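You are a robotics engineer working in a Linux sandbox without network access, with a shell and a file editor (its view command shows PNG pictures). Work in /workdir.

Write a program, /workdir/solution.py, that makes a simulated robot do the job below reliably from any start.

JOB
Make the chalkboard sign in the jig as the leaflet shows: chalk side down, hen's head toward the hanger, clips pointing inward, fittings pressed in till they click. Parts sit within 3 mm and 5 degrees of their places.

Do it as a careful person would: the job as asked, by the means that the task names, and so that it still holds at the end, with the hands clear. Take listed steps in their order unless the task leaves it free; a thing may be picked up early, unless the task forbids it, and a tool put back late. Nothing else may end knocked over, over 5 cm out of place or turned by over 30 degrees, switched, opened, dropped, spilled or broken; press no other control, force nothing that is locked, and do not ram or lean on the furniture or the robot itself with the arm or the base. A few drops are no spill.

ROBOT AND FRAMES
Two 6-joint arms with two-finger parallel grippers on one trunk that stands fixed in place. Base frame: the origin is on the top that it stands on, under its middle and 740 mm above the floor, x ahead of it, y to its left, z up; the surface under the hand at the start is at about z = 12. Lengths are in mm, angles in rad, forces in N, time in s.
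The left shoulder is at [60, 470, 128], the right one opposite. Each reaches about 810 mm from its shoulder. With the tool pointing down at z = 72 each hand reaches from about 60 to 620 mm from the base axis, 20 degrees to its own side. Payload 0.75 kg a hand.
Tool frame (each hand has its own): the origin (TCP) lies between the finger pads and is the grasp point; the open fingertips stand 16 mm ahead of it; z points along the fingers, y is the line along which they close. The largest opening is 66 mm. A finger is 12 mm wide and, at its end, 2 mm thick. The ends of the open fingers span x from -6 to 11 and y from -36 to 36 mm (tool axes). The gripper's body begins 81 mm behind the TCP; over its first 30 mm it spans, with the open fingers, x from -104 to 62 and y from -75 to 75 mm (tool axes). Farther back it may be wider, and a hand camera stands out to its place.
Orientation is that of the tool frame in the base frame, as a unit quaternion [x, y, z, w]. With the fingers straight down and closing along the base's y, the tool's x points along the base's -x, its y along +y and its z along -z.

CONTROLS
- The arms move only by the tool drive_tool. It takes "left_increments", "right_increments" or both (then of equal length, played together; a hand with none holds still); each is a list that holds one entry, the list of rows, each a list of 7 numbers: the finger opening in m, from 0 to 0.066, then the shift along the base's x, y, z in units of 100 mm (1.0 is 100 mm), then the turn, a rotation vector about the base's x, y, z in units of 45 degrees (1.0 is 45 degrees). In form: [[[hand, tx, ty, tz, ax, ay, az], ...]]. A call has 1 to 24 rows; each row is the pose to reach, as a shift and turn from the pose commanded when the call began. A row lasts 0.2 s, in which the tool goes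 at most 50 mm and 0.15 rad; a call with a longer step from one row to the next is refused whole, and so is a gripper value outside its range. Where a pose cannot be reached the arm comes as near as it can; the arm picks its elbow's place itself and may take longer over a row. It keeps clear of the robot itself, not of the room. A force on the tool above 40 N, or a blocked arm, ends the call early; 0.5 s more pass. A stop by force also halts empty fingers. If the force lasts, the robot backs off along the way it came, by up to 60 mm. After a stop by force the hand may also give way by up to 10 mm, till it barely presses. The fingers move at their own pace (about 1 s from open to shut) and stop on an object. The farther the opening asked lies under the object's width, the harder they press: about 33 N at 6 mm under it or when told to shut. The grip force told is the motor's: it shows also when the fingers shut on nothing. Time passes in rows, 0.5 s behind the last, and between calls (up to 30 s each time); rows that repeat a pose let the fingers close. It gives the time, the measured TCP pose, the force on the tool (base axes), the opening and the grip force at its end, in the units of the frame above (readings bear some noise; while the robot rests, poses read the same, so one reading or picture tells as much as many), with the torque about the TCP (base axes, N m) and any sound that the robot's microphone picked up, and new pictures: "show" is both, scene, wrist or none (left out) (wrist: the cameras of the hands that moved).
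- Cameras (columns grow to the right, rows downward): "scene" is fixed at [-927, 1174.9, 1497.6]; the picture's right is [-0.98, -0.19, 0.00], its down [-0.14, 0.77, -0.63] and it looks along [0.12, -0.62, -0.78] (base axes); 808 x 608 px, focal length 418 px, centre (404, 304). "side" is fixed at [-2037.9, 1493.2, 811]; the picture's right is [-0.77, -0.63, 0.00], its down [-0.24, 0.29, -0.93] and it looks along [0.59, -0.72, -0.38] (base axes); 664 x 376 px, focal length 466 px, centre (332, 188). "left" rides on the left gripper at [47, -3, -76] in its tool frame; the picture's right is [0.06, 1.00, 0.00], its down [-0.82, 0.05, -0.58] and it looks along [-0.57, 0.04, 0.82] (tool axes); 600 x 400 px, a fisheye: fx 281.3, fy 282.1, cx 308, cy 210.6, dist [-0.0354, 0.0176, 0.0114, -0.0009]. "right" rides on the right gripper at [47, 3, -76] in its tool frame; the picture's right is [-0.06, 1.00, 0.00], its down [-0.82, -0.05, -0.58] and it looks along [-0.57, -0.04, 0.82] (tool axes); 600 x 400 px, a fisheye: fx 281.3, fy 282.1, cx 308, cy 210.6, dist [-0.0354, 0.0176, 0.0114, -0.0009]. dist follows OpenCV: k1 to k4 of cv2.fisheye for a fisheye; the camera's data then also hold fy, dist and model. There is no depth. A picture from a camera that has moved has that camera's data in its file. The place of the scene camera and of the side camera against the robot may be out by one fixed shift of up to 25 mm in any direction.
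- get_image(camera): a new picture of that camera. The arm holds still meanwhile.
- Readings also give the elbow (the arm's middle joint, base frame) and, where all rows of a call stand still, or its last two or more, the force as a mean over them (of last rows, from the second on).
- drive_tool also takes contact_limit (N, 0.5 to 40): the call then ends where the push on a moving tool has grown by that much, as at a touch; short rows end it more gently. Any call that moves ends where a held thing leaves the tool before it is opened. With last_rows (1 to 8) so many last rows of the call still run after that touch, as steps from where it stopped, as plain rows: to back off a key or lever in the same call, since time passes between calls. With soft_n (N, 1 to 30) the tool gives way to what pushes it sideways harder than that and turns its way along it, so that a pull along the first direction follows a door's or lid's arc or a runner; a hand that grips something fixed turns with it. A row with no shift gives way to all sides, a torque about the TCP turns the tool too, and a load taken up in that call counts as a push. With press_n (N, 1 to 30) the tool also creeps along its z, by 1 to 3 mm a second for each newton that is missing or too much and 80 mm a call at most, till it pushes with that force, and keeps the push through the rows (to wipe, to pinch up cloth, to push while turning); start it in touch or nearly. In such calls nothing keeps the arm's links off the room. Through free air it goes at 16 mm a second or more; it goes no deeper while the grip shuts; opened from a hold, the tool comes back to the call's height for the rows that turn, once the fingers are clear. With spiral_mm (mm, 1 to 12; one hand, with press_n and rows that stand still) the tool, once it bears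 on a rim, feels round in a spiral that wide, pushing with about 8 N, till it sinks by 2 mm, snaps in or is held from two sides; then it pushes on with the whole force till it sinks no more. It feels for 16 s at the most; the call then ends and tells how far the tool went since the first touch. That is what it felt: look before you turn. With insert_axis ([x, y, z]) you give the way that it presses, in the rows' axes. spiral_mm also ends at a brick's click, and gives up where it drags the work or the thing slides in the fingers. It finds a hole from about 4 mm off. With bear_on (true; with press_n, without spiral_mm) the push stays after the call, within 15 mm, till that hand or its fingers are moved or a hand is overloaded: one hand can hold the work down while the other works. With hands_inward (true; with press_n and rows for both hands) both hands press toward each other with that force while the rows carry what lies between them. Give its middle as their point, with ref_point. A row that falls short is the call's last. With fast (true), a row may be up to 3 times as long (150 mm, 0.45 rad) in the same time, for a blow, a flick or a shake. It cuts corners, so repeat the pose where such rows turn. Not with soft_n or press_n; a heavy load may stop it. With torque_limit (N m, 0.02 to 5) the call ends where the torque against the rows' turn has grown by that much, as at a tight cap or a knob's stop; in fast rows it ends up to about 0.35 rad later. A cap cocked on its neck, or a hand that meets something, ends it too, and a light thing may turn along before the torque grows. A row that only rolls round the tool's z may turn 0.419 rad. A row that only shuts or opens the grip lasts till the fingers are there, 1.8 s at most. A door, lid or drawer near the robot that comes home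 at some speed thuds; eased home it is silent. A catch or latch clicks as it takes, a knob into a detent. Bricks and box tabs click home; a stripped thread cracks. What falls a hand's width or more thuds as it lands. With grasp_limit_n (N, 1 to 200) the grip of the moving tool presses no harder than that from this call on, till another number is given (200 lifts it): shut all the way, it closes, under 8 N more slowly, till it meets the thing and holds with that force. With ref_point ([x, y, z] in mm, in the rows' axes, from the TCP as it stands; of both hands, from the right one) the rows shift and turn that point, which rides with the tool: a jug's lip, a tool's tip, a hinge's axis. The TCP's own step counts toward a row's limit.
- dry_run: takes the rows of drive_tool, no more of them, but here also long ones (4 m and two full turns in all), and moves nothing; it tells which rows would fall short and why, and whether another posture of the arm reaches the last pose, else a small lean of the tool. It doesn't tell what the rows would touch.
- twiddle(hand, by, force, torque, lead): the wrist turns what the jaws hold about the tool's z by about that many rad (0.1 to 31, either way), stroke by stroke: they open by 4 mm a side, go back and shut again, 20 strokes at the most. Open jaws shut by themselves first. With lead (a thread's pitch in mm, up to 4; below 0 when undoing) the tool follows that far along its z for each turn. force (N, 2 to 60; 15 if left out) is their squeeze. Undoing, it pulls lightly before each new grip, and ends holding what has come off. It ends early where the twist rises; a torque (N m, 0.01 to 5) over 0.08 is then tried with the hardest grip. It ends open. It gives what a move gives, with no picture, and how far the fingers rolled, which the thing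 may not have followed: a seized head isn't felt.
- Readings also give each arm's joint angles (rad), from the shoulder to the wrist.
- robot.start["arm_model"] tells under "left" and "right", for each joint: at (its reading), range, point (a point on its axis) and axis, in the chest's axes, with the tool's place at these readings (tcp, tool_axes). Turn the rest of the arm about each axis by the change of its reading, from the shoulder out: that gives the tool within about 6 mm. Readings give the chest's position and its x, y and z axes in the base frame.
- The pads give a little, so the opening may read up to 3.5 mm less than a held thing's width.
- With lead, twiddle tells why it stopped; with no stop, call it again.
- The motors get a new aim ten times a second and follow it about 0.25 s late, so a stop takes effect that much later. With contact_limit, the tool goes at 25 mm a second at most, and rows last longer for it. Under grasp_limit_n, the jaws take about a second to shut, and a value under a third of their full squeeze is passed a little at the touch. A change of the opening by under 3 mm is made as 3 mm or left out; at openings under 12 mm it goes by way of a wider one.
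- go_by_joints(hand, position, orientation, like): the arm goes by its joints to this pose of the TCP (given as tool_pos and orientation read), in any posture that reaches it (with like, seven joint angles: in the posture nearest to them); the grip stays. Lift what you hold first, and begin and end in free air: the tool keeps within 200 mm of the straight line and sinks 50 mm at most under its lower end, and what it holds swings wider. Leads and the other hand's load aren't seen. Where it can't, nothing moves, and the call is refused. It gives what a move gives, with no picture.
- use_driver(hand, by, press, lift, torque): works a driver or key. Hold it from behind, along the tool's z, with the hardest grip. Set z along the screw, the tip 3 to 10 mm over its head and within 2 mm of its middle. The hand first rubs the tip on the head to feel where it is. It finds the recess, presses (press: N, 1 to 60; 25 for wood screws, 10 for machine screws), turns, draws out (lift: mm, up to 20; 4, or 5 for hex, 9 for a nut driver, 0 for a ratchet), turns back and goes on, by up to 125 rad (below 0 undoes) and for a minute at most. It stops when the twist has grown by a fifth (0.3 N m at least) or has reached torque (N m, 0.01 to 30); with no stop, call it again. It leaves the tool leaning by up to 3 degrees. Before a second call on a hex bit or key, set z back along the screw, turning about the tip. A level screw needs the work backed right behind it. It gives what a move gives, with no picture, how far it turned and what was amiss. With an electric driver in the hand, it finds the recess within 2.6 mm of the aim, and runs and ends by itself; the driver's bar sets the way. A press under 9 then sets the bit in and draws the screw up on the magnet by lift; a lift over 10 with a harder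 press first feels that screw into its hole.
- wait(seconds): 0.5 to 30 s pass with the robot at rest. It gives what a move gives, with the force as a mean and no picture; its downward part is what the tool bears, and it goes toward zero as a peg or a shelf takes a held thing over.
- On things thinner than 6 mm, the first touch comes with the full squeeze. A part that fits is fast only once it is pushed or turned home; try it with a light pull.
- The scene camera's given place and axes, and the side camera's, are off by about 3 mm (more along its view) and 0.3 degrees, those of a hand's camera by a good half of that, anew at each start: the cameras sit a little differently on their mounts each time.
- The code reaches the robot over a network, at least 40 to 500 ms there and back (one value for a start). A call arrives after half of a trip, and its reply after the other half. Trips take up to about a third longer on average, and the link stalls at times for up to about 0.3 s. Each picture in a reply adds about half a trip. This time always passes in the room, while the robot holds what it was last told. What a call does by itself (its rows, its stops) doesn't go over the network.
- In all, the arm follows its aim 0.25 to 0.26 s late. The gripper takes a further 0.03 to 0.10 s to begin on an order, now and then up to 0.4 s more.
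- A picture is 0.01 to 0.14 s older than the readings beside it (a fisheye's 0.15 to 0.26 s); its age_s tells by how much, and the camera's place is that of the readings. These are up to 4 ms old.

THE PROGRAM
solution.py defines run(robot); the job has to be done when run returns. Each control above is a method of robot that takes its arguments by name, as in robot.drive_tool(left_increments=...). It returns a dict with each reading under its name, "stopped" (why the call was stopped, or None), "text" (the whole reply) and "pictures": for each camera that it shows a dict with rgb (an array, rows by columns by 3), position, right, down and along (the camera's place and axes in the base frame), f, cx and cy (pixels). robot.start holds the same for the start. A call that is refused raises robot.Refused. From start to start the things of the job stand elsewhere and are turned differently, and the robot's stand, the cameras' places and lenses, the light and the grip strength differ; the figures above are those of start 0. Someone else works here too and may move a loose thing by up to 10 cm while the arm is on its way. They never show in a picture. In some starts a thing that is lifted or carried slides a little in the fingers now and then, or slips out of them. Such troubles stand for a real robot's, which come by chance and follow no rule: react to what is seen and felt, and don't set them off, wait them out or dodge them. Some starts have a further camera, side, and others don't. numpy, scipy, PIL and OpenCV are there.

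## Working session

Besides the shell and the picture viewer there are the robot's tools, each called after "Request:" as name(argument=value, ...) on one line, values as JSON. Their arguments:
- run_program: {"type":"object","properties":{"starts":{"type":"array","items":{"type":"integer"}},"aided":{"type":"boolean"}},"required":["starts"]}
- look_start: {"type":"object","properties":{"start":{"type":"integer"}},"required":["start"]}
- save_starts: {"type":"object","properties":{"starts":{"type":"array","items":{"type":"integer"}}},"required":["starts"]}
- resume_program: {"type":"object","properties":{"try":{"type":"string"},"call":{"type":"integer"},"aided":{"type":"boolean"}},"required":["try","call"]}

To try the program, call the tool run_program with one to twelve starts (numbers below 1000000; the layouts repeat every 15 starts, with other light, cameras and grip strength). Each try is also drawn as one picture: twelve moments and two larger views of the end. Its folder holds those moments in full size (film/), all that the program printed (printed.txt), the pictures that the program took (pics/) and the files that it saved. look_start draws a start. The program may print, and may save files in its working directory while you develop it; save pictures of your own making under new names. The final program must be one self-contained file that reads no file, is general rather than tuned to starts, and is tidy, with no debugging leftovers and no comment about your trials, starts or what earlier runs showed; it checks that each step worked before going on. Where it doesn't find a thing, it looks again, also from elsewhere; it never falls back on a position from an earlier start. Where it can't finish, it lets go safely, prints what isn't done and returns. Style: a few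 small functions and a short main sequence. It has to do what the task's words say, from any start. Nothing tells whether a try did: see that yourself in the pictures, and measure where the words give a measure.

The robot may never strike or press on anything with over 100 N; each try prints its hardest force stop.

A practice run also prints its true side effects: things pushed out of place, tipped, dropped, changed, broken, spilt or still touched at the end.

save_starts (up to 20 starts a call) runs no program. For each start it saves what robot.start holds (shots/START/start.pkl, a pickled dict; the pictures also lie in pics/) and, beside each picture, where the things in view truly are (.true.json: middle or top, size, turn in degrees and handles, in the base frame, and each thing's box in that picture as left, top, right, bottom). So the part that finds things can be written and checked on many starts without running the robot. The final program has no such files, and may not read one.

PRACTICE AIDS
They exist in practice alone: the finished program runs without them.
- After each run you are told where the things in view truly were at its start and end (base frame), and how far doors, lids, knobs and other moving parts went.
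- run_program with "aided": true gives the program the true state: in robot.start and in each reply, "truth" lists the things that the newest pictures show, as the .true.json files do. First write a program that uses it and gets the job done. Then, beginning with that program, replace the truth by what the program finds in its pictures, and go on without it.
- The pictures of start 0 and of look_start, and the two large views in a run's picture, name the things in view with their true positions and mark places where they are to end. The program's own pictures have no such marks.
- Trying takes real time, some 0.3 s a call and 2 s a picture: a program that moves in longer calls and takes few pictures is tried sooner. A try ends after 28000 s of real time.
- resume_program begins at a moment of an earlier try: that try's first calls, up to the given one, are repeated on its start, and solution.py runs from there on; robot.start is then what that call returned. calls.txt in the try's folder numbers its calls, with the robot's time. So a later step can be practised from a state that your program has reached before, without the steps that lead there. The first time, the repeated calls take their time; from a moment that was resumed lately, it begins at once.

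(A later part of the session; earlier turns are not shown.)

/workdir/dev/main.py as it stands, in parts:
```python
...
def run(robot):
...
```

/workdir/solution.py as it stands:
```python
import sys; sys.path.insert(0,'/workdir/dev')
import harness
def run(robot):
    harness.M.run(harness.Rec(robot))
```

```bash
cd /workdir && cat src/e_arm.py src/g_fittings.py src/h_grips.py
```

```text
# ---------------------------------------------------------------- the arms

LINKS = pose([(0, 0, 0), (0, 0, 0), (59.55, 0, 300), (0, 0, 200), (0, 0, 100), (0, 0, 200)])
AXES = Z, Y, Y, Z, Y, Z
LOWEST, HIGHEST = np.array([[-2.2, -1.2, 0.66, -2.85, 0.3, -2.92], [2.2, 1.15, 2.75, 2.85, 2.05, 2.92]])
PLAY = np.array([2.5, 11, 6, 2, 4, 1.5]) / 1000
STIFFNESS = np.array([75, 280, 245, 45, 120, 25]) * 1000
DOWN = spin(Y, np.pi)
FINGERTIP = np.array([3, 0, 16])
FINGER = np.array([(-72, -26, 19, 4, 26), (-50, -27, 25, 4, 28), (-30, -23, 17, 3, 22),
                   (-12, -11.9, 13.7, 2.8, 14), (16, -1.8, 8.2, 0, 1.75)])
HAND = np.vstack([box((-30, -6, 17), np.linspace(-76, 76, 11), (-73, -95)), box((40, 62), (-18, 0, 18), (-73, -92)),
                  box(np.linspace(-115, -45, 6), (-22, 0, 22), (-97, -135)),
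                  *(ring(0, 0, 40, z, 8) for z in range(-225, -105, 23))])
SLEEVE = np.vstack([ring(0, 0, 35, z, 6) for z in range(0, 300, 25)])


def frames(joints):
    """The poses of an arm's links from its shoulder."""
    out = [np.eye(4)]
    for number, (link, axis) in enumerate(zip(LINKS, AXES)):
        out.append(out[-1] @ link @ spin(axis, joints[..., number]))
    return out[1:]


def solve(tool):
    """The joint angles for a pose of the tool from the shoulder, and whether the arm is long enough."""
    upper, crook = np.hypot(300, 59.55), np.arctan2(59.55, 300)
    x, y, z = np.moveaxis(tool[..., :3, 3] - 200 * tool[..., :3, 2], -1, 0)
    cosine = (x * x + y * y + z * z - upper ** 2 - 300 ** 2) / (600 * upper)
    waist, bend = np.arctan2(y, x), np.arccos(np.clip(cosine, -1, 1))
    lean = np.arctan2(np.hypot(x, y), z) - np.arctan2(300 * np.sin(bend), upper + 300 * np.cos(bend))
    wrist = spin(Y, -lean - bend) @ spin(Z, -waist) @ tool
    return np.stack([waist, lean - crook, bend + crook, np.arctan2(wrist[..., 1, 2], wrist[..., 0, 2]),
                     np.arccos(np.clip(wrist[..., 2, 2], -1, 1)),
                     np.arctan2(wrist[..., 2, 1], -wrist[..., 2, 0])], -1), cosine < 1


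def finger_points(opening, depths):
    """Points round both fingers at these depths along the tool, as [finger, point, xyz]."""
    out = []
    for z in depths:
        x0, x1, y0, y1 = (np.interp(z, FINGER[:, 0], column) for column in FINGER.T[1:])
        out += [box(np.linspace(x0, x1, 3), (opening / 2 + y0, opening / 2 + y1), [z])]
    return np.vstack(out) * np.array([[(1, 1, 1)], [(1, -1, 1)]])


def finger_solids(opening):
    depths = np.r_[np.linspace(-72, -12, 9), 2, 16]
    return [solid for pair in zip(depths, depths[1:]) for solid in finger_points(opening, pair)]


class Arm:
    """One arm. Its poses are true ones: the errors of its readings are fitted and taken out."""
    ERROR_SIZES = np.r_[0.008, 0.008, 0.015, 0.05, 0.05, 0.05, 8, 8, 8, 0.015, 0.015, 0.015, 2, 2, 4, 0.005, 0.005, 0.005]

    def __init__(self, cell, name, side):
        self.cell, self.name, self.side = cell, name, side
        picture = cell.readings['pictures'][name]
        camera = pose(picture['position'])
        camera[:3, :3] = np.c_[picture['right'], picture['down'], picture['along']]
        self.shoulder, self.mount = pose((60, 470 * side, 128)), inv(self.told) @ camera
        self.lens, self.grey = Lens(picture), np.full(3, 120)
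        self.lag, self.strain, self.opening = np.zeros(6), 0, 66
        self.load = self.hold = self.first_hold = self.source = self.errands = None
        self.set_errors(np.zeros(18))

    def set_errors(self, errors):
        self.errors, scaled = errors, errors * self.ERROR_SIZES
        self.offsets, self.base, self.camera = scaled[:6], moved(self.shoulder, scaled[6:12]), moved(self.mount, scaled[12:])

    def read(self, what):
        return self.cell.readings[f'{self.name}_{what}']

    @property
    def width(self):
        return self.read('gripper_width')

    @property
    def told(self):
        return pose(self.read('tool_pos'), Rotation.from_quat(self.read('orientation')).as_rotvec())

    @property
    def joints(self):
        return solve(inv(self.shoulder) @ self.told)[0]

    def tool(self, joints=None):
        return self.base @ frames((self.joints if joints is None else joints) + self.offsets)[-1]

    def reach(self, tools):
        """The joint readings at these poses, and which of them are well within the arm's range."""
        joints = solve(inv(self.base) @ tools)[0] - self.offsets
        return joints, np.all((joints > LOWEST) & (joints < HIGHEST), -1)

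    def room(self, joints, relief, opening, load=None):
        """How freely the arm stands at each of these postures: 0 not at all, 1 barely, 2 well, 3 amply."""
        links = frames(joints + self.offsets)
        tips = finger_points(opening, (16, 11, 6, 0, -8, -18)).reshape(-1, 3)
        tips = carry(self.base @ links[5], tips if load is None else np.vstack([tips, load]))
        hand = np.vstack([HAND, *finger_points(opening, (-30, -44, -58))])
        body = np.concatenate([carry(self.base @ links[5], hand), carry(self.base @ links[2], SLEEVE),
                               carry(self.base @ links[1], SLEEVE[42:])], -2)
        return sum((relief.over(tips, level) > 0) & (relief.over(body, level + 2) > 0) for level in range(3))

    def play(self, path, strains=None):
        """Drives through postures, a row each, leading every joint by as much as its friction holds it back."""
        last, aims = self.joints, []
        rows, self.strain = [frames(last + self.lag + self.strain)[-1]], 0
        for joints in path:
            self.lag = np.where(abs(joints - last) > 0.0015, np.sign(joints - last) * PLAY, self.lag)
            last = np.where((joints - last) * self.lag < 0, last, joints)
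            aims.append(last + self.lag)
        aims = np.array(aims) + (0 if strains is None else strains)
        for tool in frames(aims)[-1]:
            step = gap(rows[-1], tool)
            count = int(max(norm(step[:3]) / 45, norm(step[3:]) / 0.14)) + 1
            rows += list(moved(rows[-1], np.outer(np.arange(1, count + 1) / count, step)))
        for first in range(1, len(rows), 24):
            self.drive(gap(rows[first - 1], np.array(rows[first:first + 24])) / np.repeat([100, 45 * DEG], 3))
        if strains is not None:
            self.strain = aims[-1] - self.lag - self.joints

    def drive(self, steps):
        rows = np.c_[np.full(len(steps), self.opening / 1000), steps].tolist()
        try:
            self.cell.readings = self.cell.robot.drive_tool(**{f'{self.name}_increments': [rows]})
        except self.cell.robot.Refused as refusal:
            raise Trouble(f'the {self.name} arm refused a move ({refusal})') from refusal
        self.cell.heard += self.cell.readings['text']
        if self.cell.readings['stopped']:
            raise Trouble(f"the {self.name} arm was stopped ({self.cell.readings['stopped']})")

    def paced(self, path, stride):
        """Thins a dense path of postures to rows of at most this length."""
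        tools = self.tool(path)
        steps = gap(tools[:-1], tools[1:])
        rows = np.r_[0, np.maximum(norm(steps[:, :3], axis=1) / stride, norm(steps[:, 3:], axis=1) / 0.1).cumsum()]
        marks = np.linspace(0, rows[-1], int(rows[-1]) + 2)[1:]
        return np.array([np.interp(np.r_[marks, marks[-1]], rows, joint) for joint in path.T]).T

    def glide(self, goal, stride=12, strains=None):
        """Moves the tool along a straight line."""
        start = self.tool()
        line = moved(start, np.linspace(0, 1, 20)[:, None] * gap(start, goal))
        self.play(self.paced(np.unwrap(self.reach(line)[0], axis=0), stride), strains)

    def settle(self, goal, back, within):
        """Comes onto a pose, always from the same side so that friction acts alike, till little is left over."""
        aim = goal
        for attempt in range(6):
            end, away = self.reach(np.array([aim, pose(back) @ aim]))[0]
            away += np.where(away - end < -0.002, -0.006, 0.006)
            shares = np.array([0.75, 0.55, 0.38, 0.24, 0.13, 0.05, 0, 0])[:, None]
            self.play(np.vstack([self.paced(np.array([self.joints, away]), 14), end + shares * (away - end)]))
            error = gap(self.tool(), goal)
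            debug(' settle', attempt, -error / np.repeat([1, DEG], 3), self.read('contact_force'))
            if attempt and error[:3] @ unit(back) < -4:
                raise Trouble(f'something is in the way of the {self.name} hand')
            error[3:5] *= norm(error[3:5]) > 0.9 * DEG
            size = norm(error * (1, 1, 0.4, 25, 25, 25))
            if size < within:
                break
            aim, within = moved(self.tool(), error * (1 if size > 1.5 else 0.7)), within + 0.08

    @property
    def held(self):
        """The pose of the part in the hand."""
        return self.tool() @ self.hold

    def tool_for(self, place):
        """The tool's pose that puts the part in the hand at a place."""
        return place @ inv(self.hold)

    def creep(self, goal, way, strokes):
        """Goes one way toward a pose, by strokes of limited length, as far as it can; gives how much is left."""
        for stroke in strokes:
            left = gap(self.tool(), goal)[:3] @ way
            if left > 0.6:
                self.glide(pose(min(left, stroke) * way) @ self.tool(), 2.5, self.strain)
                debug(' approach', gap(goal, self.tool()) / np.repeat([1, DEG], 3), self.read('contact_force'))
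        return gap(self.tool(), goal)[:3] @ way

    def approach(self, goal, back=12 * Z, within=0.6):
        """Settles short of a pose, and goes straight on to it or till it rests on something; gives how much is left."""
        self.settle(pose(back) @ goal, 17 * unit(back), within)
        return self.creep(goal, -unit(back), (30, 3))

    def push(self, goal, force):
        """Moves toward a pose against what is in the way, with the soft joints strained so as to bear by a force."""
        start, end = self.joints, self.reach(goal)[0]
        tips = carry(frames(end + np.vstack([np.zeros(6), 1e-4 * np.eye(6)]))[-1], FINGERTIP[None])[:, 0]
        strain = (tips[1:] - tips[0]) @ force / 1e-4 / STIFFNESS
        shares = np.minimum(np.arange(1, 8) / 5, 1)[:, None]
        self.play(start + shares * (end - start), self.strain + shares * (strain - self.strain))

    def relax(self):
        self.push(self.tool(), 0 * Z)

    def raised(self, joints, height):
        tool = pose(height * Z) @ frames(joints)[-1]
        wrist = tool[:3, 3] - 200 * tool[:3, 2]
        tool[:2, 3] -= unit(wrist[:2]) * max(0, norm(wrist[:2]) - np.sqrt(max(1e4, 588 ** 2 - wrist[2] ** 2)))
        return np.clip(solve(tool)[0], LOWEST - 0.05, HIGHEST + 0.05) if height else joints

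    def travel(self, goal):
        """Moves the tool to a pose by the shortest of several ways that keeps clear of everything."""
        relief, start, end = self.cell.relief(self.load), self.joints, self.reach(goal)[0]
        load = carry(self.hold, self.load.kind.shape.points[::5]) if self.load else None
        lifts, home = (0, 30, 70, 130, 200, 280), self.reach(self.rest)[0]
        ways = [np.array([start, self.raised(start, a), self.raised(end, b), end]) for a, b in product(lifts, lifts)]
        ways += [np.insert(way, 2, np.c_[way[1:3, 0], [home[1:5]] * 2, way[1:3, 5]], 0) for way in ways]
        best, best_lack = None, np.inf
        for way in sorted(ways, key=lambda way: norm(np.diff(way, axis=0) * (5, 5, 4, 2, 2, 0.5), axis=1).sum()):
            path = self.paced(np.vstack([np.linspace(a, b, 30) for a, b in zip(way, way[1:])]), 8)
            lack = np.array([1000, 10, 1, 0])[self.room(path, relief, self.opening or self.width, load)].sum()
            if lack < best_lack:
                best, best_lack = np.vstack([start, path]), lack
            if lack == 0:
                break
        self.play(self.paced(best, 26))

    @property
    def rest(self):
        return pose((330, 500 * self.side, 250)) @ DOWN

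    def grip(self, opening):
        self.opening = min(66, opening)
        self.drive(np.zeros((2, 6)))

    def look(self):
        return View(self, self.cell.robot.get_image(camera=self.name)['pictures'][self.name])


class Cell:
    """The robot and all that is known of its table."""

    def __init__(self, robot):
        self.robot, self.readings, self.heard = robot, robot.start, ''
        self.arms = Arm(self, 'left', 1), Arm(self, 'right', -1)
        self.things = [Thing(TRUNK, pose())] + [Thing(ARM_BASE, pose((60, 470 * arm.side, 0))) for arm in self.arms]
        self.jig, self.views = None, []

    def others(self, thing):
        return [other for other in self.things if other is not thing]

    def loose(self, kind):
        return [thing for thing in self.things if thing.kind is kind and not thing.fitted]

    def relief(self, without=None):
        return Relief(self.others(without))

    def use(self, arm):
        """Takes the other arm out of this one's way."""
        for other in self.arms:
            if other is not arm and not other.load and norm(gap(other.tool(), other.rest)[:3]) > 40:
                other.travel(other.rest)
        return arm


# ---------------------------------------------------------------- finding the small parts

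UPS = spin(Y, np.arccos(np.linspace(1, -1, 130))) @ spin(Z, 2.4 * np.arange(130))
ALL_TURNS = (spin(Z, np.arange(20) * 18 * DEG)[:, None] @ UPS).reshape(-1, 4, 4)
SIGHTS = (spin(Y, np.arccos(np.linspace(1, -1, 400))) @ spin(Z, 2.4 * np.arange(400)))[:, 2, :3]
SLOPES = 12


def spots(cell, kind, views, zone):
    """Where in a zone the views show something of a fitting's colour that isn't known yet, likeliest first."""
    heights = np.array([7, 15, 23, 31, 41, 49])
    points = TABLE + heights[:, None, None, None] * Z
    clear = cell.relief().over(points[..., None, :], 0)
    maps = np.array([cv2.blur(level, (3, 3)) for level in colour_map(views, cell.things, kind.colour, heights)[0]])
    maps *= zone & (clear > 0) & (clear < 22)
    while maps.max() > 0.15:
        spot = points.reshape(-1, 3)[maps.argmax()]
        for _ in range(4):
            blob = np.maximum(maps - maps.max() / 2, 0) * within(spot, kind.shape.radius + 6)
            spot = np.tensordot(blob, points, 3) / blob.sum()
        maps *= ~within(spot, kind.shape.radius + 4) & (maps < maps.max())
        yield spot


@cache
def aspects(kind):
    """For each direction of sight: points on the edges that show, the way across each, and its weight."""
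    out = []
    for sight in SIGHTS:
        points, across, outline = kind.shape.edges(kind.shape.middle + 140 * sight)
        along = kind.shape.tangents[norm(kind.shape.points - points[:, None], axis=2).argmin(1)]
        lengths = (norm(np.cross(along, sight), axis=1) * np.where(outline, 1, 0.5)).cumsum()
        chosen = np.searchsorted(lengths, (np.arange(64) + 0.5) / 64 * lengths[-1])
        out.append((points[chosen], across[chosen], lengths[-1]))
    return [np.array(column) for column in zip(*out)]


def sharp_edges(view, colour):
    """For each slope, a picture of where sharp edges with that slope border on a colour. Soft shadows drop out."""
    rgb = np.sqrt(view.rgb + np.float32(5))
    fine, coarse = ([cv2.Sobel(cv2.GaussianBlur(rgb, (0, 0), blur), -1, *order) for order in ((1, 0), (0, 1))]
                    for blur in (0.8, 3))
    grain = np.median(norm(fine[0], axis=2)[view.free]) + 0.3
    weight = view.free * (0.5 + cv2.dilate(view.colour(colour), np.ones((5, 5))) / 510)
    out = []
    for c, s in ring(0, 0, 1, 0, 2 * SLOPES)[:SLOPES, :2]:
        across, along, soft = (norm(a * x + b * y, axis=2) for (x, y), a, b in ((fine, c, s), (fine, -s, c), (coarse, c, s)))
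        out.append(ramp(across - along - soft, 0.5 * grain, 3 * grain) * weight)
    return np.float32(out)


def spread(edges, pixels):
    """Lets each edge count, less and less, up to some pixels away."""
    return np.array([cv2.GaussianBlur(cv2.dilate(layer, np.ones((2 * pixels + 1,) * 2)), (0, 0), 0.5 + pixels / 2)
                     for layer in edges])


def best_shifts(kind, places, shifts, views, edges):
    """Each pose moved by that shift which lays its edges best on those in the views; best poses first."""
    points, across, lengths = aspects(kind)
    scores, middle = np.zeros((len(places), len(shifts))), places[:, :3, 3].mean(0)
    for view, layers in zip(views, edges):
        aspect = (((inv(places) @ view.camera)[:, :3, 3] - kind.shape.middle) @ SIGHTS.T).argmax(1)
        pixels = view.project(carry(places, points[aspect]))
        normals = view.project(carry(places, points[aspect] + across[aspect])) - pixels
        slopes = np.rint(np.arctan2(normals[..., 1], normals[..., 0]) * SLOPES / np.pi) % SLOPES
        strides = np.array([1, layers.shape[2]])
        cells = np.int32(slopes * layers[0].size + np.rint(pixels) @ strides)
        for number, offset in enumerate(np.int32(np.rint(view.project(middle + shifts) - view.project(middle)) @ strides)):
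            scores[:, number] += (layers.take(cells + offset, mode='clip').mean(1) - 0.3) * lengths[aspect]
    order = np.argsort(-scores.max(1))
    return (pose(shifts[scores.argmax(1)]) @ places)[order], scores.max(1)[order]


def recognise(kind, point, views, reach=7.5):
    """The pose of a fitting near a point, in whatever way it lies, and the share of its edges that the views bear out."""
    random, centring = np.random.default_rng(0), pose(-np.median(kind.shape.points, 0))
    edges = [sharp_edges(view, kind.colour) for view in views]
    steps = np.arange(-reach, reach + 1, 3)
    places, scores = best_shifts(kind, pose(point) @ ALL_TURNS @ centring, box(steps, steps, steps[abs(steps) < 0.7 * reach]),
                                 views, [spread(layers, 2) for layers in edges])
    for keep, turn, pixels in (200, 0.12, 2), (120, 0.1, 1), (60, 0.06, 1), (30, 0.04, 0):
        tries = places[:keep, None] @ inv(centring) @ pose(turn=turn * random.normal(size=(len(places[:keep]), 24, 3))) @ centring
        steps = np.array([-1, 0, 1]) * (0.5 + 0.4 * pixels)
        places, scores = best_shifts(kind, np.vstack([places[:keep], *tries]), box(steps, steps, steps),
                                     views, [spread(layers, pixels) for layers in edges])
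        distinct = np.sort(np.unique(np.rint(places[:, :2, :3] / (3 * turn)), axis=0, return_index=True)[1])
        lowest = carry(places[distinct], kind.shape.points[::9])[..., 2].min(1)
        places = places[distinct][lowest >= min(-5, lowest.max())]
    return best_fit(kind, places[:8], views, np.repeat([3, 0.2], 3), (3, 2, 2))


def find_fittings(cell, kind, count, views, zone):
    """Finds up to so many fittings of a kind that aren't known yet."""
    found = []
    for spot in islice(spots(cell, kind, views, zone), count + 6):
        nearest = best_views(views, kind, pose(spot), 3)
        place, share = recognise(kind, spot, nearest)
        if share < 0.5:
            place, share = recognise(kind, spot, nearest, 15)
        debug('spot', kind.name, spot, place, share)
        if share > 0.25 and all(norm(gap(place, other)[:3]) > 10 for _, other in found):
            found.append((share, place))
        if sum(share > 0.5 for share, _ in found) == count:
            break
    return [Thing(kind, place) for _, place in sorted(found, key=lambda item: -item[0])[:count]]


def find_hole(view, point, reach=4):
    """The place of a hole in a rail's top near a point, and how clearly it shows."""
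    steps = np.arange(-reach - 6, reach + 6.1, 0.25)
    points = point + np.dstack(np.meshgrid(steps, steps, 0))
    pixels = view.project(points)
    shown = sample(view.free.view(np.uint8), pixels) * view.unhidden(points, pixels, 5)
    light = np.log(sample(view.rgb, pixels)[..., 0] + 10)
    radii = np.hypot(*np.mgrid[-6:6.1:0.25, -6:6.1:0.25])
    means, shares = [], []
    for part in radii < 3.2, (radii > 3.6) & (radii < 5.5):
        kernel = np.float32(part / part.sum())
        shares.append(cv2.matchTemplate(shown, kernel, cv2.TM_CCORR))
        means.append(cv2.matchTemplate(light * shown, kernel, cv2.TM_CCORR) / np.maximum(shares[-1], 0.01))
    contrast = (means[1] - means[0]) * (np.min(shares, 0) > 0.6)
    return points[24:-24, 24:-24].reshape(-1, 3)[contrast.argmax()], contrast.max()


def read_rail(place, views):
    """The kind and the pose of a rail that lies about at a place, by the pattern of its holes."""
    def support(option):
        contrasts = np.array([[find_hole(view, hole, 3)[1] for view in views] for hole in carry(option[1], option[0].shape.holes)])
        seen = contrasts != 0
        return np.sum((np.tanh(contrasts) - 0.35) * seen / (seen.sum(1, keepdims=True) + 0.3))
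    return max(product(RAILS, [place @ pose(x * X, turn * Z) for x in range(-108, 109, 4) for turn in (0, np.pi)]), key=support)


# ---------------------------------------------------------------- ways to hold a part

def rail_pinches():
    for along, tilt, side in product(range(-50, 51, 25), range(-40, 41, 5), (1, -1)):
        yield (along, 0, 13), side * Y, -Z, tilt, (0, 7), 37.8, abs(along) / 150


def fitting_pinches(middle, axis, width, cost):
    for tilt, side, aside, depth in product(range(0, 360, 5), (1, -1), (-2, 0, 2), (0.5, 2, 3.5, 5)):
        yield middle, side * axis, np.roll(axis, 1), tilt, (aside, depth), width, cost + abs(aside) / 10 + (5 - depth) ** 2 / 12


def board_pinches():
    for along, tilt, end, side in product(range(-40, 41, 20), range(-50, 51, 10), (1, -1), (1, -1)):
        yield (along, -102 * end, 0), side * Z, end * Y, tilt, (0, 20), 4, abs(along) / 150 + abs(tilt) / 100


PINCHES = {LONG_RAIL: [rail_pinches()], SHORT_RAIL: [rail_pinches()], HANGER_RAIL: [rail_pinches()], BOARD: [board_pinches()],
           JOINER: [fitting_pinches(5.5 * Z, X, 38, 0), fitting_pinches(5.5 * Z, Y, 13, 0.3), fitting_pinches(5.5 * Z, Z, 11, 1)],
           CLIP: [fitting_pinches(6.5 * Z, X, 14, 0), fitting_pinches(8.5 * Z, Y, 16, 0), fitting_pinches(1.5 * Z, Z, 23, 1),
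                  fitting_pinches((0, 18, 1.5), Z, 3, 1)],
           HANGER: [fitting_pinches(5.5 * Z, X, 54, 0), fitting_pinches(9.7 * Z, Z, 3, 1),
                    *(fitting_pinches((x, 0, 5.5), Y, 12, 1) for x in (21, -21))]}


@cache
def grips(kind):
    """The tool's poses on a part, the part's width at each, and what speaks against each."""
    out = []
    for middle, axis, ahead, tilt, (aside, depth), width, cost in chain(*PINCHES[kind]):
        tool = pose(middle)
        tool[:3, :3] = np.c_[np.cross(axis, ahead), axis, ahead]
        tool = tool @ spin(Y, tilt * DEG) @ pose((aside, 0, depth) - FINGERTIP)
        fingers = finger_points(width + 5, np.arange(17, -8, -3)).reshape(-1, 3)
        if not kind.shape.holds(carry(tool, np.vstack([fingers + X, fingers - X]))).any():
            out.append((tool, width, cost))
    return [np.array(column) for column in zip(*out)]


def askew(tools, skew):
    return tools @ pose(FINGERTIP - 4 * norm(skew) * Z, skew) @ pose(-FINGERTIP)


def slack(skew):
    """By how much the fingers stand wider than a part before they shut on it."""
    return 9 + 16 * norm(skew)


def awkwardness(arm, kind, place, skew, relief):
    """For each grip, how hard it is to take or to leave a part at a place; infinite where it can't be done."""
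    tools, widths, _ = grips(kind)
    tools = askew(place @ tools, skew)
    lean = np.arccos(np.clip(-tools[:, 2, 2], -1, 1)) * (kind is not BOARD)
    cost = np.where(lean < 1.1, 0.5 * lean ** 2 + 1.5 * ramp(lean, 0.8, 1.1), np.inf)
    for width, poses in product(np.unique(widths), (tools, tools @ pose(-30 * Z), pose(25 * Z) @ tools)):
        chosen = np.flatnonzero(np.isfinite(cost) & (widths == width))
        joints, good = arm.reach(poses[chosen])
        cost[chosen[~good]] = np.inf
        room = arm.room(joints[good], relief, min(66, width + slack(skew)))
        cost[chosen[good]] += np.array([np.inf, 0.5, 0.1, 0])[room] + 0.25 * ramp(joints[good, 2], 1, 0.66)
    return cost


RESTS = dict.fromkeys((JOINER, HANGER), [(0 * X, 0.2), (90 * X, 0), (-90 * X, 0), (180 * X, 0)])
RESTS[CLIP] = [(90 * Y, 0), (-90 * Y, 0), (90 * X, 0.2), (180 * X, 0.2)]
BOARD_ENTRY = pose(102 * Y, -17 * DEG * X) @ pose(-102 * Y)
SKEWS = box((0, 0.25, -0.25, 0.45, -0.45), [0], (0, 0.25, -0.25, 0.5, -0.5))


def finger_ramp(arm, tool, entry, relief):
    """The pose in which the finger under the board is a steep ramp down to its seat, and what speaks against it."""
    seat = entry @ inv(BOARD_ENTRY)
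    tip = min(carry(tool, FINGERTIP + box([0], (-20, 20), [0])), key=lambda point: point[2])
    end = carry(seat, np.array([carry(inv(seat), tip)[0], -92, 7]))
    easings = box((0, 5, 10), (-12, 0, 12), range(-24, 25, 8)) * DEG
    tools = pose(end, (easings - 33 * DEG * X) @ seat[:3, :3].T) @ pose(-tip) @ tool
    joints, good = arm.reach(tools)
    change = norm(joints - arm.reach(tool)[0], axis=1)
    blocked = (arm.room(joints, relief, 40) == 0) | (abs(joints[:, 5]) > HIGHEST[5]) | (change > 3.4)
    costs = 0.3 * change + 2 * norm(easings * (2, 1, 1), axis=1) + 0.4 * ~good + 2 * blocked
    return tools[costs.argmin()], costs.min()


def open_table(relief):
    """How much bare table there is round each spot."""
    return cv2.distanceTransform(np.uint8((relief.over(TABLE[:, :, None], 0) == 0) & ON_TABLE), cv2.DIST_L2, 5) * CELL


def resting_places(cell, thing, relief):
    """Poses on the bare table in which a part can be left to be gripped anew, and what speaks against each."""
    free = open_table(relief)
    radii = np.array([norm(TABLE - arm.shoulder[:3, 3] * (1, 1, 0), axis=2) for arm in cell.arms])
    roomy = np.minimum(free, 75) - 0.5 * np.maximum(0, 150 - norm(TABLE, axis=2))
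    out = []
    for merit in roomy - 0.5 * radii.max(0), *(roomy - 0.2 * abs(radii - 330) - 0.05 * abs(TABLE[..., 1])):
        spot = TABLE.reshape(-1, 3)[np.where((free > 40) & (TABLE[..., 0] < cell.jig[0, 3]), merit, -np.inf).argmax()]
        for (tilt, cost), turn in product(RESTS.get(thing.kind, [(0 * X, 0)]), range(0, 360, 30)):
            place = pose(spot, turn * DEG * Z) @ pose(turn=tilt * DEG)
            points = carry(place, thing.kind.shape.points)
            lift = -points[:, 2].min() * Z
            if relief.over(points + lift + 8 * Z, 2) > 0:
                out.append((pose(lift) @ place, cost))
    return out


def plan(cell, thing, goals):
    """The first move on the easiest way that brings a part to one of its goals.

    Gives the arm, the grip, how the hand is turned askew of that grip in a tight spot, and the target;
    or None if there is no way."""
    tools, _, grip_costs = grips(thing.kind)
    relief, grip_costs = cell.relief(thing), np.tile(grip_costs, 2) + 1.5
    stale = sum(np.tile(np.exp(-norm(gap(thing.place @ tools, tool) / np.repeat([10, 0.3], 3), axis=1) ** 2), 2) for tool in thing.tried)

    def costs(place, skew=SKEWS[0]):
        return np.concatenate([awkwardness(arm, thing.kind, place, skew, relief) for arm in cell.arms])

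    starts, onward, targets = costs(thing.place)[None] + grip_costs + stale, np.array([costs(goal) for goal in goals]), list(goals)
    if thing.kind in PINS:
        onward += np.tile(6 * ramp(tools[:, 2, :3] @ unit(cell.arms[0].camera[:3, 3] - FINGERTIP), 0.75, 0.3), 2)
    if thing.kind is BOARD:
        for side, grip in np.argwhere(np.isfinite(starts + onward).reshape(2, -1)):
            onward[0, side * len(tools) + grip] += finger_ramp(cell.arms[side], goals[0] @ tools[grip], goals[0], relief)[1]
    totals = starts[:, None] + onward
    if totals.min() > 4.5 and thing.kind is not BOARD:
        places, risks = zip(*resting_places(cell, thing, relief))
        there, last = np.array([costs(place) for place in places]), onward
        for _ in range(3):
            onward = np.vstack([last, there + (risks + (there + grip_costs + onward.min(0)).min(1))[:, None]])
        if thing.kind in PINS:
            starts = np.array([costs(thing.place, skew) + grip_costs + stale + 5 * norm(skew) for skew in SKEWS])
        targets, totals = targets + list(places), np.float32(starts)[:, None] + np.float32(onward)
        totals[1:, :len(goals)] = np.inf
    if np.isinf(totals.min()):
        return None
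    skew, target, side, grip = np.unravel_index(totals.argmin(), totals.shape[:2] + (2, len(tools)))
    debug('plan', thing.kind.name, totals.min(), starts.min(), target, len(goals), side, grips(thing.kind)[1][grip], grips(thing.kind)[2][grip], 'lean', [np.degrees(np.arccos(-(p @ tools[grip])[2, 2])) for p in (thing.place, targets[target])], SKEWS[skew], targets[target])
    return cell.arms[side], grip, SKEWS[skew], targets[target]
```

```bash
cd /workdir && ls runs/033_start27/dbg | grep -E '0(49|53|54|57|63|64|66|67)' ; cat dev/mont.py; rm -f v/a.png; python3 dev/mont.py runs/033_start27/dbg/0494_hold.png runs/033_start27/dbg/0541_hold.png runs/033_start27/dbg/0643_hold.png runs/033_start27/dbg/0671_hold.png -c 2 -s 1 -r 0
```

```text
0494_hold.pkl
0494_hold.png
0497_hold.pkl
0497_hold.png
0531_examine.pkl
0531_examine.png
0534_take.pkl
0534_take.png
0541_hold.pkl
0541_hold.png
0549_hold.pkl
0549_hold.png
0579_hold.pkl
0579_hold.png
0634_take.pkl
0634_take.png
0643_hold.pkl
0643_hold.png
0646_hold.pkl
0646_hold.png
0663_take.pkl
0663_take.png
0671_hold.pkl
0671_hold.png
import sys
from PIL import Image, ImageDraw
def mont(files,out,cols=3,scale=1.0,rot=180,crop=None):
    ims=[]
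    for f in files:
        im=Image.open(f).convert('RGB')
        if crop: im=im.crop(crop)
        im=im.rotate(rot); im=im.resize((int(im.width*scale),int(im.height*scale)),Image.BICUBIC)
        ImageDraw.Draw(im).text((3,3),f.split('/')[-1],fill=(255,255,0)); ims.append(im)
    w,h=ims[0].size; rows=(len(ims)+cols-1)//cols
    M=Image.new('RGB',(w*cols,h*rows))
    for i,im in enumerate(ims): M.paste(im,((i%cols)*w,(i//cols)*h))
    M.save(out)
if __name__=='__main__':
    import argparse
    p=argparse.ArgumentParser(); p.add_argument('f',nargs='+'); p.add_argument('-o',default='v/a.png'); p.add_argument('-c',type=int,default=3); p.add_argument('-s',type=float,default=1); p.add_argument('-r',type=int,default=180); p.add_argument('-k',default=None)
    a=p.parse_args(); mont(a.f,a.o,a.c,a.s,a.r,tuple(map(int,a.k.split(','))) if a.k else None)
```

View /workdir/v/a.png

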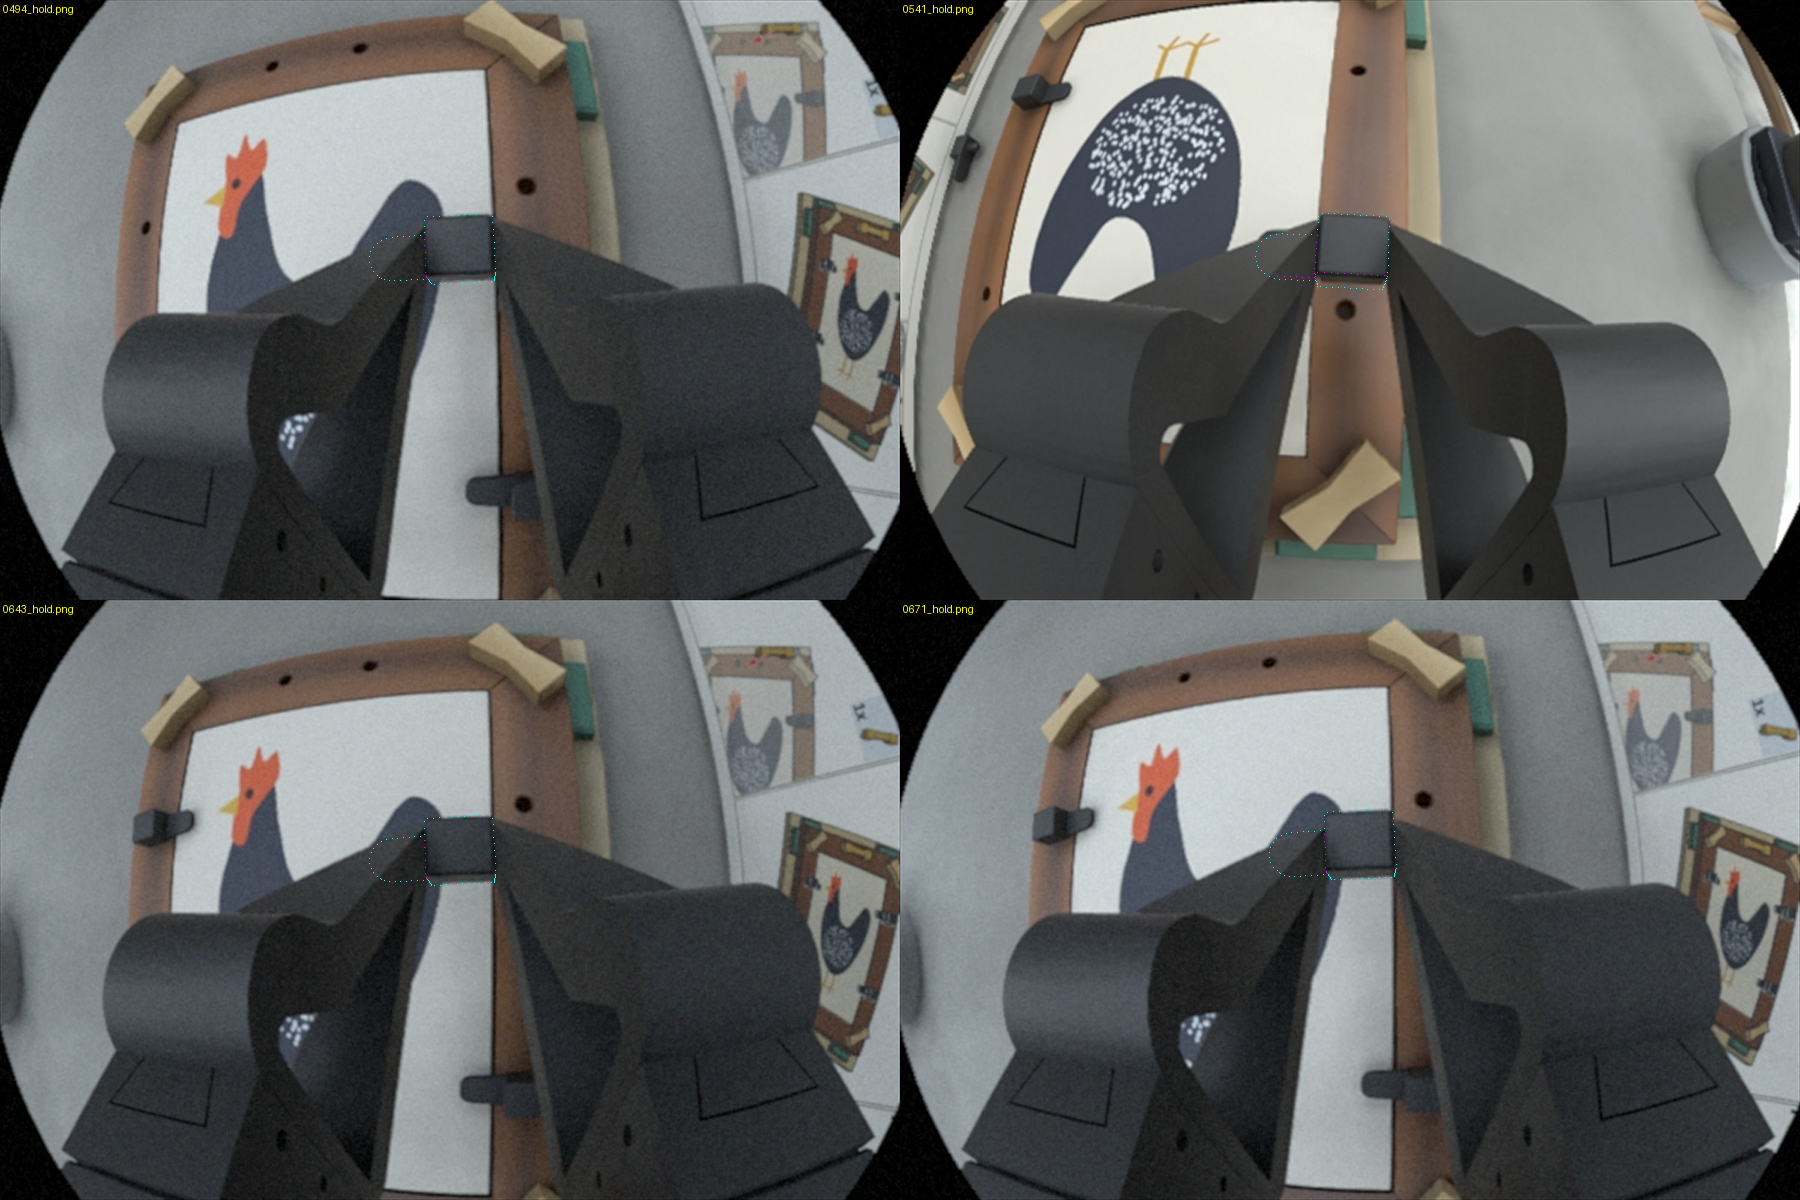

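```bash
cd /workdir && cat dev/harness.py dev/stub.sh dev/seg.sh; ls runs/033_start27 | head -80 | tr '\n' ' '
cat > dev/holds.py <<'E'
import glob,re,sys
import numpy as np
for d in sorted(glob.glob('/workdir/runs/'+sys.argv[1])):
    import subprocess
    L=subprocess.run(['/workdir/dev/seg.sh',d.split('/')[-1],'0','9999','200'],capture_output=True,text=True).stdout.splitlines()
    kind=None; out={}; fresh=False
    for i,l in enumerate(L):
        w=l.split(']',1)[-1].split()
        if not w: continue
        if w[0]=='plan': kind=w[1]; fresh=True
        if w[0]=='hold' and i+1<len(L) and ' holes ' in L[i+1] and fresh:
            v=[float(x) for x in re.findall(r'-?\d+\.\d*',l.split(']',1)[1])]
            out.setdefault(kind,[]).append('%.1f/%d'%(np.linalg.norm(v[:3])*np.sign(v[0]+1e-9),100*v[6])); fresh=False
    print(d[-11:],{k:' '.join(v) for k,v in out.items()})
E
python3 dev/holds.py '03[123]*'
```

```text
import sys, pickle, time, json, glob, os, copy
sys.path.insert(0,'/workdir/dev')
import numpy as np, cv2
cv2.setNumThreads(1)
import main as M
from main import *
np.set_printoptions(linewidth=220,suppress=True,precision=2)
PLAIN=('stops so far','left_','right_','chest','time','left joints','right joints')
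def fmt(a):
    if isinstance(a,np.ndarray) and a.shape==(4,4): return '<%s %s>'%(a[:3,3].round(1),np.degrees(Rotation.from_matrix(a[:3,:3]).as_euler('ZYX')).round(1))
    if isinstance(a,(float,np.floating)): return '%.2f'%a
    if isinstance(a,(list,tuple)): return '('+' '.join(map(fmt,a))+')'
    return str(a)
class Rec:
    def __init__(s,robot,n=0):
        import warnings; warnings.simplefilter('ignore')
        s.r=robot; s.start=robot.start; s.Refused=robot.Refused; s.n=n; s.f=open('log.pkl','wb'); s.t=open('dbg.txt','w'); s.t0=time.time(); s.last=robot.start
        M.debug=s.debug
    def debug(s,*a,view=None,things=()):
        if isinstance(a[0],str) and a[0]=='CHECKPOINT': dump('n%d'%s.n,a[1]); a=a[:1]
        for v in ([] if view is None else view if isinstance(view,list) else [view]):
            os.makedirs('dbg',exist_ok=True); save('dbg/%04d_%s.png'%(v.n,a[0]),draw(v,things,z=1.5))
            pickle.dump((v.arm.name,v.arm.errors,v.arm.grey,{k:x for k,x in v.__getstate__().items() if k!='arm'},list(things)),open('dbg/%04d_%s.pkl'%(v.n,a[0]),'wb'))
        s.t.write('[%d %.0fs/%.0f] '%(s.n,time.time()-s.t0,time.process_time())+' '.join(map(fmt,a))+'\n'); s.t.flush()
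    def __getattr__(s,name):
        def call(**kw):
            s.n+=1
            r=getattr(s.r,name)(**kw)
            if 'time' in r: s.last=r
            rec={k:v for k,v in r.items() if k!='pictures'}; rec['call']=(name,kw); rec['n']=s.n
            pickle.dump(rec,s.f); s.f.flush()
            odd=[l for l in r['text'].split('\n') if not l.startswith(PLAIN)]
            if odd and name!='get_image': s.debug('NOTE',' | '.join(odd))
            if name=='get_image':
                for p in r['pictures'].values(): p['n']=s.n
            return r
        return call
_vi=M.View.__init__
def _init(self,arm,picture): _vi(self,arm,picture); self.raw=cv2.imencode('.png',picture['rgb'])[1]; self.n=picture.get('n')
M.View.__init__=_init
M.View.__getstate__=lambda v:{k:getattr(v,k) for k in('arm','opening','joints','camera','raw','n')}
M.Lens.__getstate__=lambda v:{}
M.Cell.__getstate__=lambda c:{**c.__dict__,'robot':None,'views':c.views if getattr(c,'keep',0) else [],'readings':{k:v for k,v in c.readings.items() if k!='pictures'}}
def _kind(name): return next(v for v in vars(M).values() if isinstance(v,M.Kind) and v.name==name)
M.Kind.__reduce__=lambda k:(_kind,(k.name,))
PIC=dict(f=281.3,fy=282.1,cx=308.0,cy=210.6,dist=np.array([-0.0354,0.0176,0.0114,-0.0009]),rgb=np.zeros((400,600,3),np.uint8))
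LENS=None
def revive(v):
    a=v.arm; keep=a.cell.readings; cam,q=v.camera,v.joints; T=a.shoulder@frames(q)[-1]; a.cell.readings={a.name+"_gripper_width":v.opening,a.name+"_tool_pos":T[:3,3],a.name+"_orientation":Rotation.from_matrix(T[:3,:3]).as_quat()}
    _vi(v,a,dict(rgb=cv2.imdecode(v.raw,-1))); a.cell.readings=keep; v.camera=cam; return v
def dump(name,cell,**extra): pickle.dump((cell,extra),open(name+'.pkl','wb'))
def restore(path,robot=None,views=True):
    global LENS
    cell,extra=pickle.load(open(path,'rb')); LENS=LENS or M.Lens(PIC)
    for a in cell.arms: a.lens=LENS; [a.__dict__.setdefault(k,0) for k in ('strain','errand')]
    if views:
        for v in cell.views: revive(v)
        for a in cell.arms:
            if not hasattr(a,'grey'): a.grey=table_grey([v for v in cell.views if v.arm is a])
    if robot: cell.robot=robot; cell.readings=robot.start
    return cell,extra
def startno(): return int(os.getcwd().split('start')[-1].split('_')[0])
def truth(s):
    th={}
    for f in glob.glob(f'/workdir/shots/{s%15}/pics/*.true.json'):
        for t in json.load(open(f))['things']: th[(t['name'],tuple(t['centre']))]=t
    return list(th.values())
def trueJ(s): return np.array({0:(350,130,0),6:(350,130,0),3:(300,30,0),14:(300,30,0),8:(300,180,0)}.get(s%15,(350,30,0)),float)
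def save(f,im): cv2.imwrite(f,np.ascontiguousarray(im[...,::-1]) if im.ndim==3 else im)
def grid(ims,c):
    ims=list(ims)+[np.zeros_like(ims[0])]*(-len(ims)%c); return np.vstack([np.hstack(ims[i:i+c]) for i in range(0,len(ims),c)])
def draw(v,things=(),z=1,at=None,half=50,gamma=.8,outline=False):
    A=np.array([[z,0,z/2-.5],[0,z,z/2-.5]],float); size=(int(600*z),int(400*z))
    if at is not None: c=v.project(at); A[:,2]=z*(half-c); size=(int(2*half*z),)*2
    im=cv2.warpAffine(cv2.imdecode(v.raw,-1),A,size,flags=cv2.INTER_CUBIC); im=(255*(im/255)**gamma).astype(np.uint8)
    for t in things:
        P,_,o=t.kind.shape.edges((inv(t.place)@v.camera)[:3,3])
        for u,oo in zip(v.project(carry(t.place,P))*z+A[:,2],o):
            if oo or not outline: cv2.circle(im,(int(round(u[0])),int(round(u[1]))),0 if z<3 else 1,(0,255,255) if oo else (255,0,255),-1)
    return im
def furnish(cell,s):
    J=cell.jig; W=J@inv(pose(trueJ(s))); L=[t for t in truth(s) if t['name']=='leaflet' and abs(t['centre'][1])<400]
    cell.things=cell.things[:3]+[Thing(PLATE,J),Thing(BLOCKS,J),Thing(TRAY,J@pose((-40,-315,0))),Thing(STAND,J@pose((125,-315,0))),Thing(BOARD,J@pose((125,-315,78),Y*np.pi/2)),Thing(RACK,J@pose((-45,-625,0))),Thing(POST,J@pose((75,-680,0)))]
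    if L: cell.things.append(Thing(LEAFLET,W@pose((*L[0]['centre'][:2],0),Z*(L[0]['yaw']+90)*DEG)@pose(-96.5*X)))
    else: cell.things+=[Thing(LEAFLET,J@pose((150,y,0))) for y in(-100,55)]
    cell.things+=[Thing(LEAFLET,J@pose((120,y,0))) for y in(-800,785)]
    return W
def loud(): M.debug=lambda *a:print('  ',*map(fmt,a))

def now(r,name=''):
    return [(t['name'],t['centre'],t['yaw'],t.get('tilt',0)) for t in r.get('truth',[]) if name in t['name']]
def logs(*spec):
    out=[]
    for f,n in spec:
        h=open(f'/workdir/runs/{f}/log.pkl','rb')
        while 1:
            try: r=pickle.load(h)
            except Exception: break
            if r['n']<=n: out.append(r)
    return out
def told(r,h): return pose(r[h+'_tool_pos'],Rotation.from_quat(r[h+'_orientation']).as_rotvec())
def dbgview(cell,f):
    name,errors,grey,state,things=pickle.load(open(f,'rb')); v=M.View.__new__(M.View); v.__dict__.update(state)
    v.arm=cell.arms[name=='right']; v.arm.set_errors(errors); v.arm.grey=grey; return revive(v),things
#!/bin/bash
# usage: stub.sh rundir call 'body'
cat > /workdir/solution.py <<EOT
import sys; sys.path.insert(0,'/workdir/dev')
from harness import *
def run(robot):
    r=Rec(robot,$2); cell,_=restore('/workdir/runs/$1/n$2.pkl',r,views=False)
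    $3
EOT
#!/bin/bash
awk -v a=$2 -v b=$3 '{n=substr($1,2)+0; if (n>=a && n<=b) {$2="]"; print}}' /workdir/runs/$1/dbg.txt | grep -v CHECKPOINT | cut -c1-${4:-170}
calls.txt dbg dbg.txt film film.png log.pkl n124.pkl n134.pkl n141.pkl n155.pkl n165.pkl n172.pkl n191.pkl n201.pkl n208.pkl n223.pkl n231.pkl n247.pkl n260.pkl n267.pkl n278.pkl n290.pkl n306.pkl n329.pkl n342.pkl n351.pkl n362.pkl n370.pkl n384.pkl n395.pkl n409.pkl n423.pkl n428.pkl n442.pkl n452.pkl n465.pkl n478.pkl n491.pkl n503.pkl n518.pkl n526.pkl n538.pkl n596.pkl n616.pkl n624.pkl n640.pkl n652.pkl n668.pkl n680.pkl n693.pkl n701.pkl n715.pkl n729.pkl n74.pkl n741.pkl n806.pkl n93.pkl pics printed.txt solution.py 031_start17 {'joiner': '-0.5/60 -0.2/69 -0.3/52 0.3/81', 'clip': '-0.4/22 -0.4/61 -0.3/43 -0.4/65', 'hanger': '0.3/47'}
031_start18 {'joiner': '0.2/81 0.5/64 -0.2/75 0.9/69', 'clip': '-0.2/44 -0.3/38 -0.5/36 -1.0/33', 'hanger': '0.5/46'}
031_start19 {'joiner': '-0.2/59 -0.2/54 -0.4/56 -0.2/72', 'clip': '0.1/42 -0.2/51 -0.5/30 0.1/47', 'hanger': '0.2/36'}
031_start23 {}
032_start20 {'joiner': '0.3/76 -1.1/76 0.3/47 -0.1/75'}
032_start21 {'joiner': '-0.5/66 -0.9/61 0.4/17 0.9/59 0.4/70', 'clip': '-0.7/40 0.5/32 -0.1/39'}
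032_start22 {'joiner': '0.1/69 -0.2/57 -0.9/56 -0.4/74'}
032_start23 {'joiner': '-0.2/56 0.5/71 0.2/65 0.8/70', 'clip': '-0.4/37 0.3/40 -1.0/54 -0.7/44', 'hanger': '0.8/41'}
032_start24 {'joiner': '0.4/65 0.5/48 0.6/73 1.6/37', 'clip': '-0.4/40 -0.5/31 0.2/44 -0.4/42'}
032_start25 {'joiner': '1.1/46 0.9/69 -0.5/76 0.2/65', 'clip': '0.2/13 -0.3/36 0.1/42 -0.2/56 0.3/26', 'hanger': '0.2/47'}
033_start26 {'joiner': '-0.4/78 -0.2/63 -0.2/51 -0.4/60', 'clip': '-0.7/45 0.2/43 -0.4/64 -0.4/57', 'hanger': '3.0/30 0.7/48'}
033_start27 {'joiner': '1.4/72 -0.7/65 0.1/67 -0.2/68', 'clip': '-0.9/31 -1.9/37 -2.0/39 -2.1/44 -0.5/60 -0.4/51', 'hanger': '0.2/40'}
033_start28 {'joiner': '-1.2/62 0.2/57 0.1/59 1.5/35', 'clip': '-0.5/38 -0.5/61 -0.1/30 -0.1/55', 'hanger': '0.2/47'}
033_start29 {'joiner': '0.9/72 -0.7/52 -0.5/61 0.4/53', 'clip': '-0.3/31 -1.3/46 -3.1/46 -0.3/42 0.4/43', 'hanger': '0.9/47'}
033_start35 {'joiner': '-0.4/66 0.6/68 -0.6/77 -0.6/62', 'clip': '-0.2/57 -0.3/63 0.1/37 -0.4/43', 'hanger': '0.5/51'}
033_start37 {'joiner': '-0.5/74 -0.6/71 -0.4/51 0.4/67', 'clip': '-3.3/38 0.2/42 -0.4/53 -0.2/37 -0.9/32', 'hanger': '0.6/49'}
```

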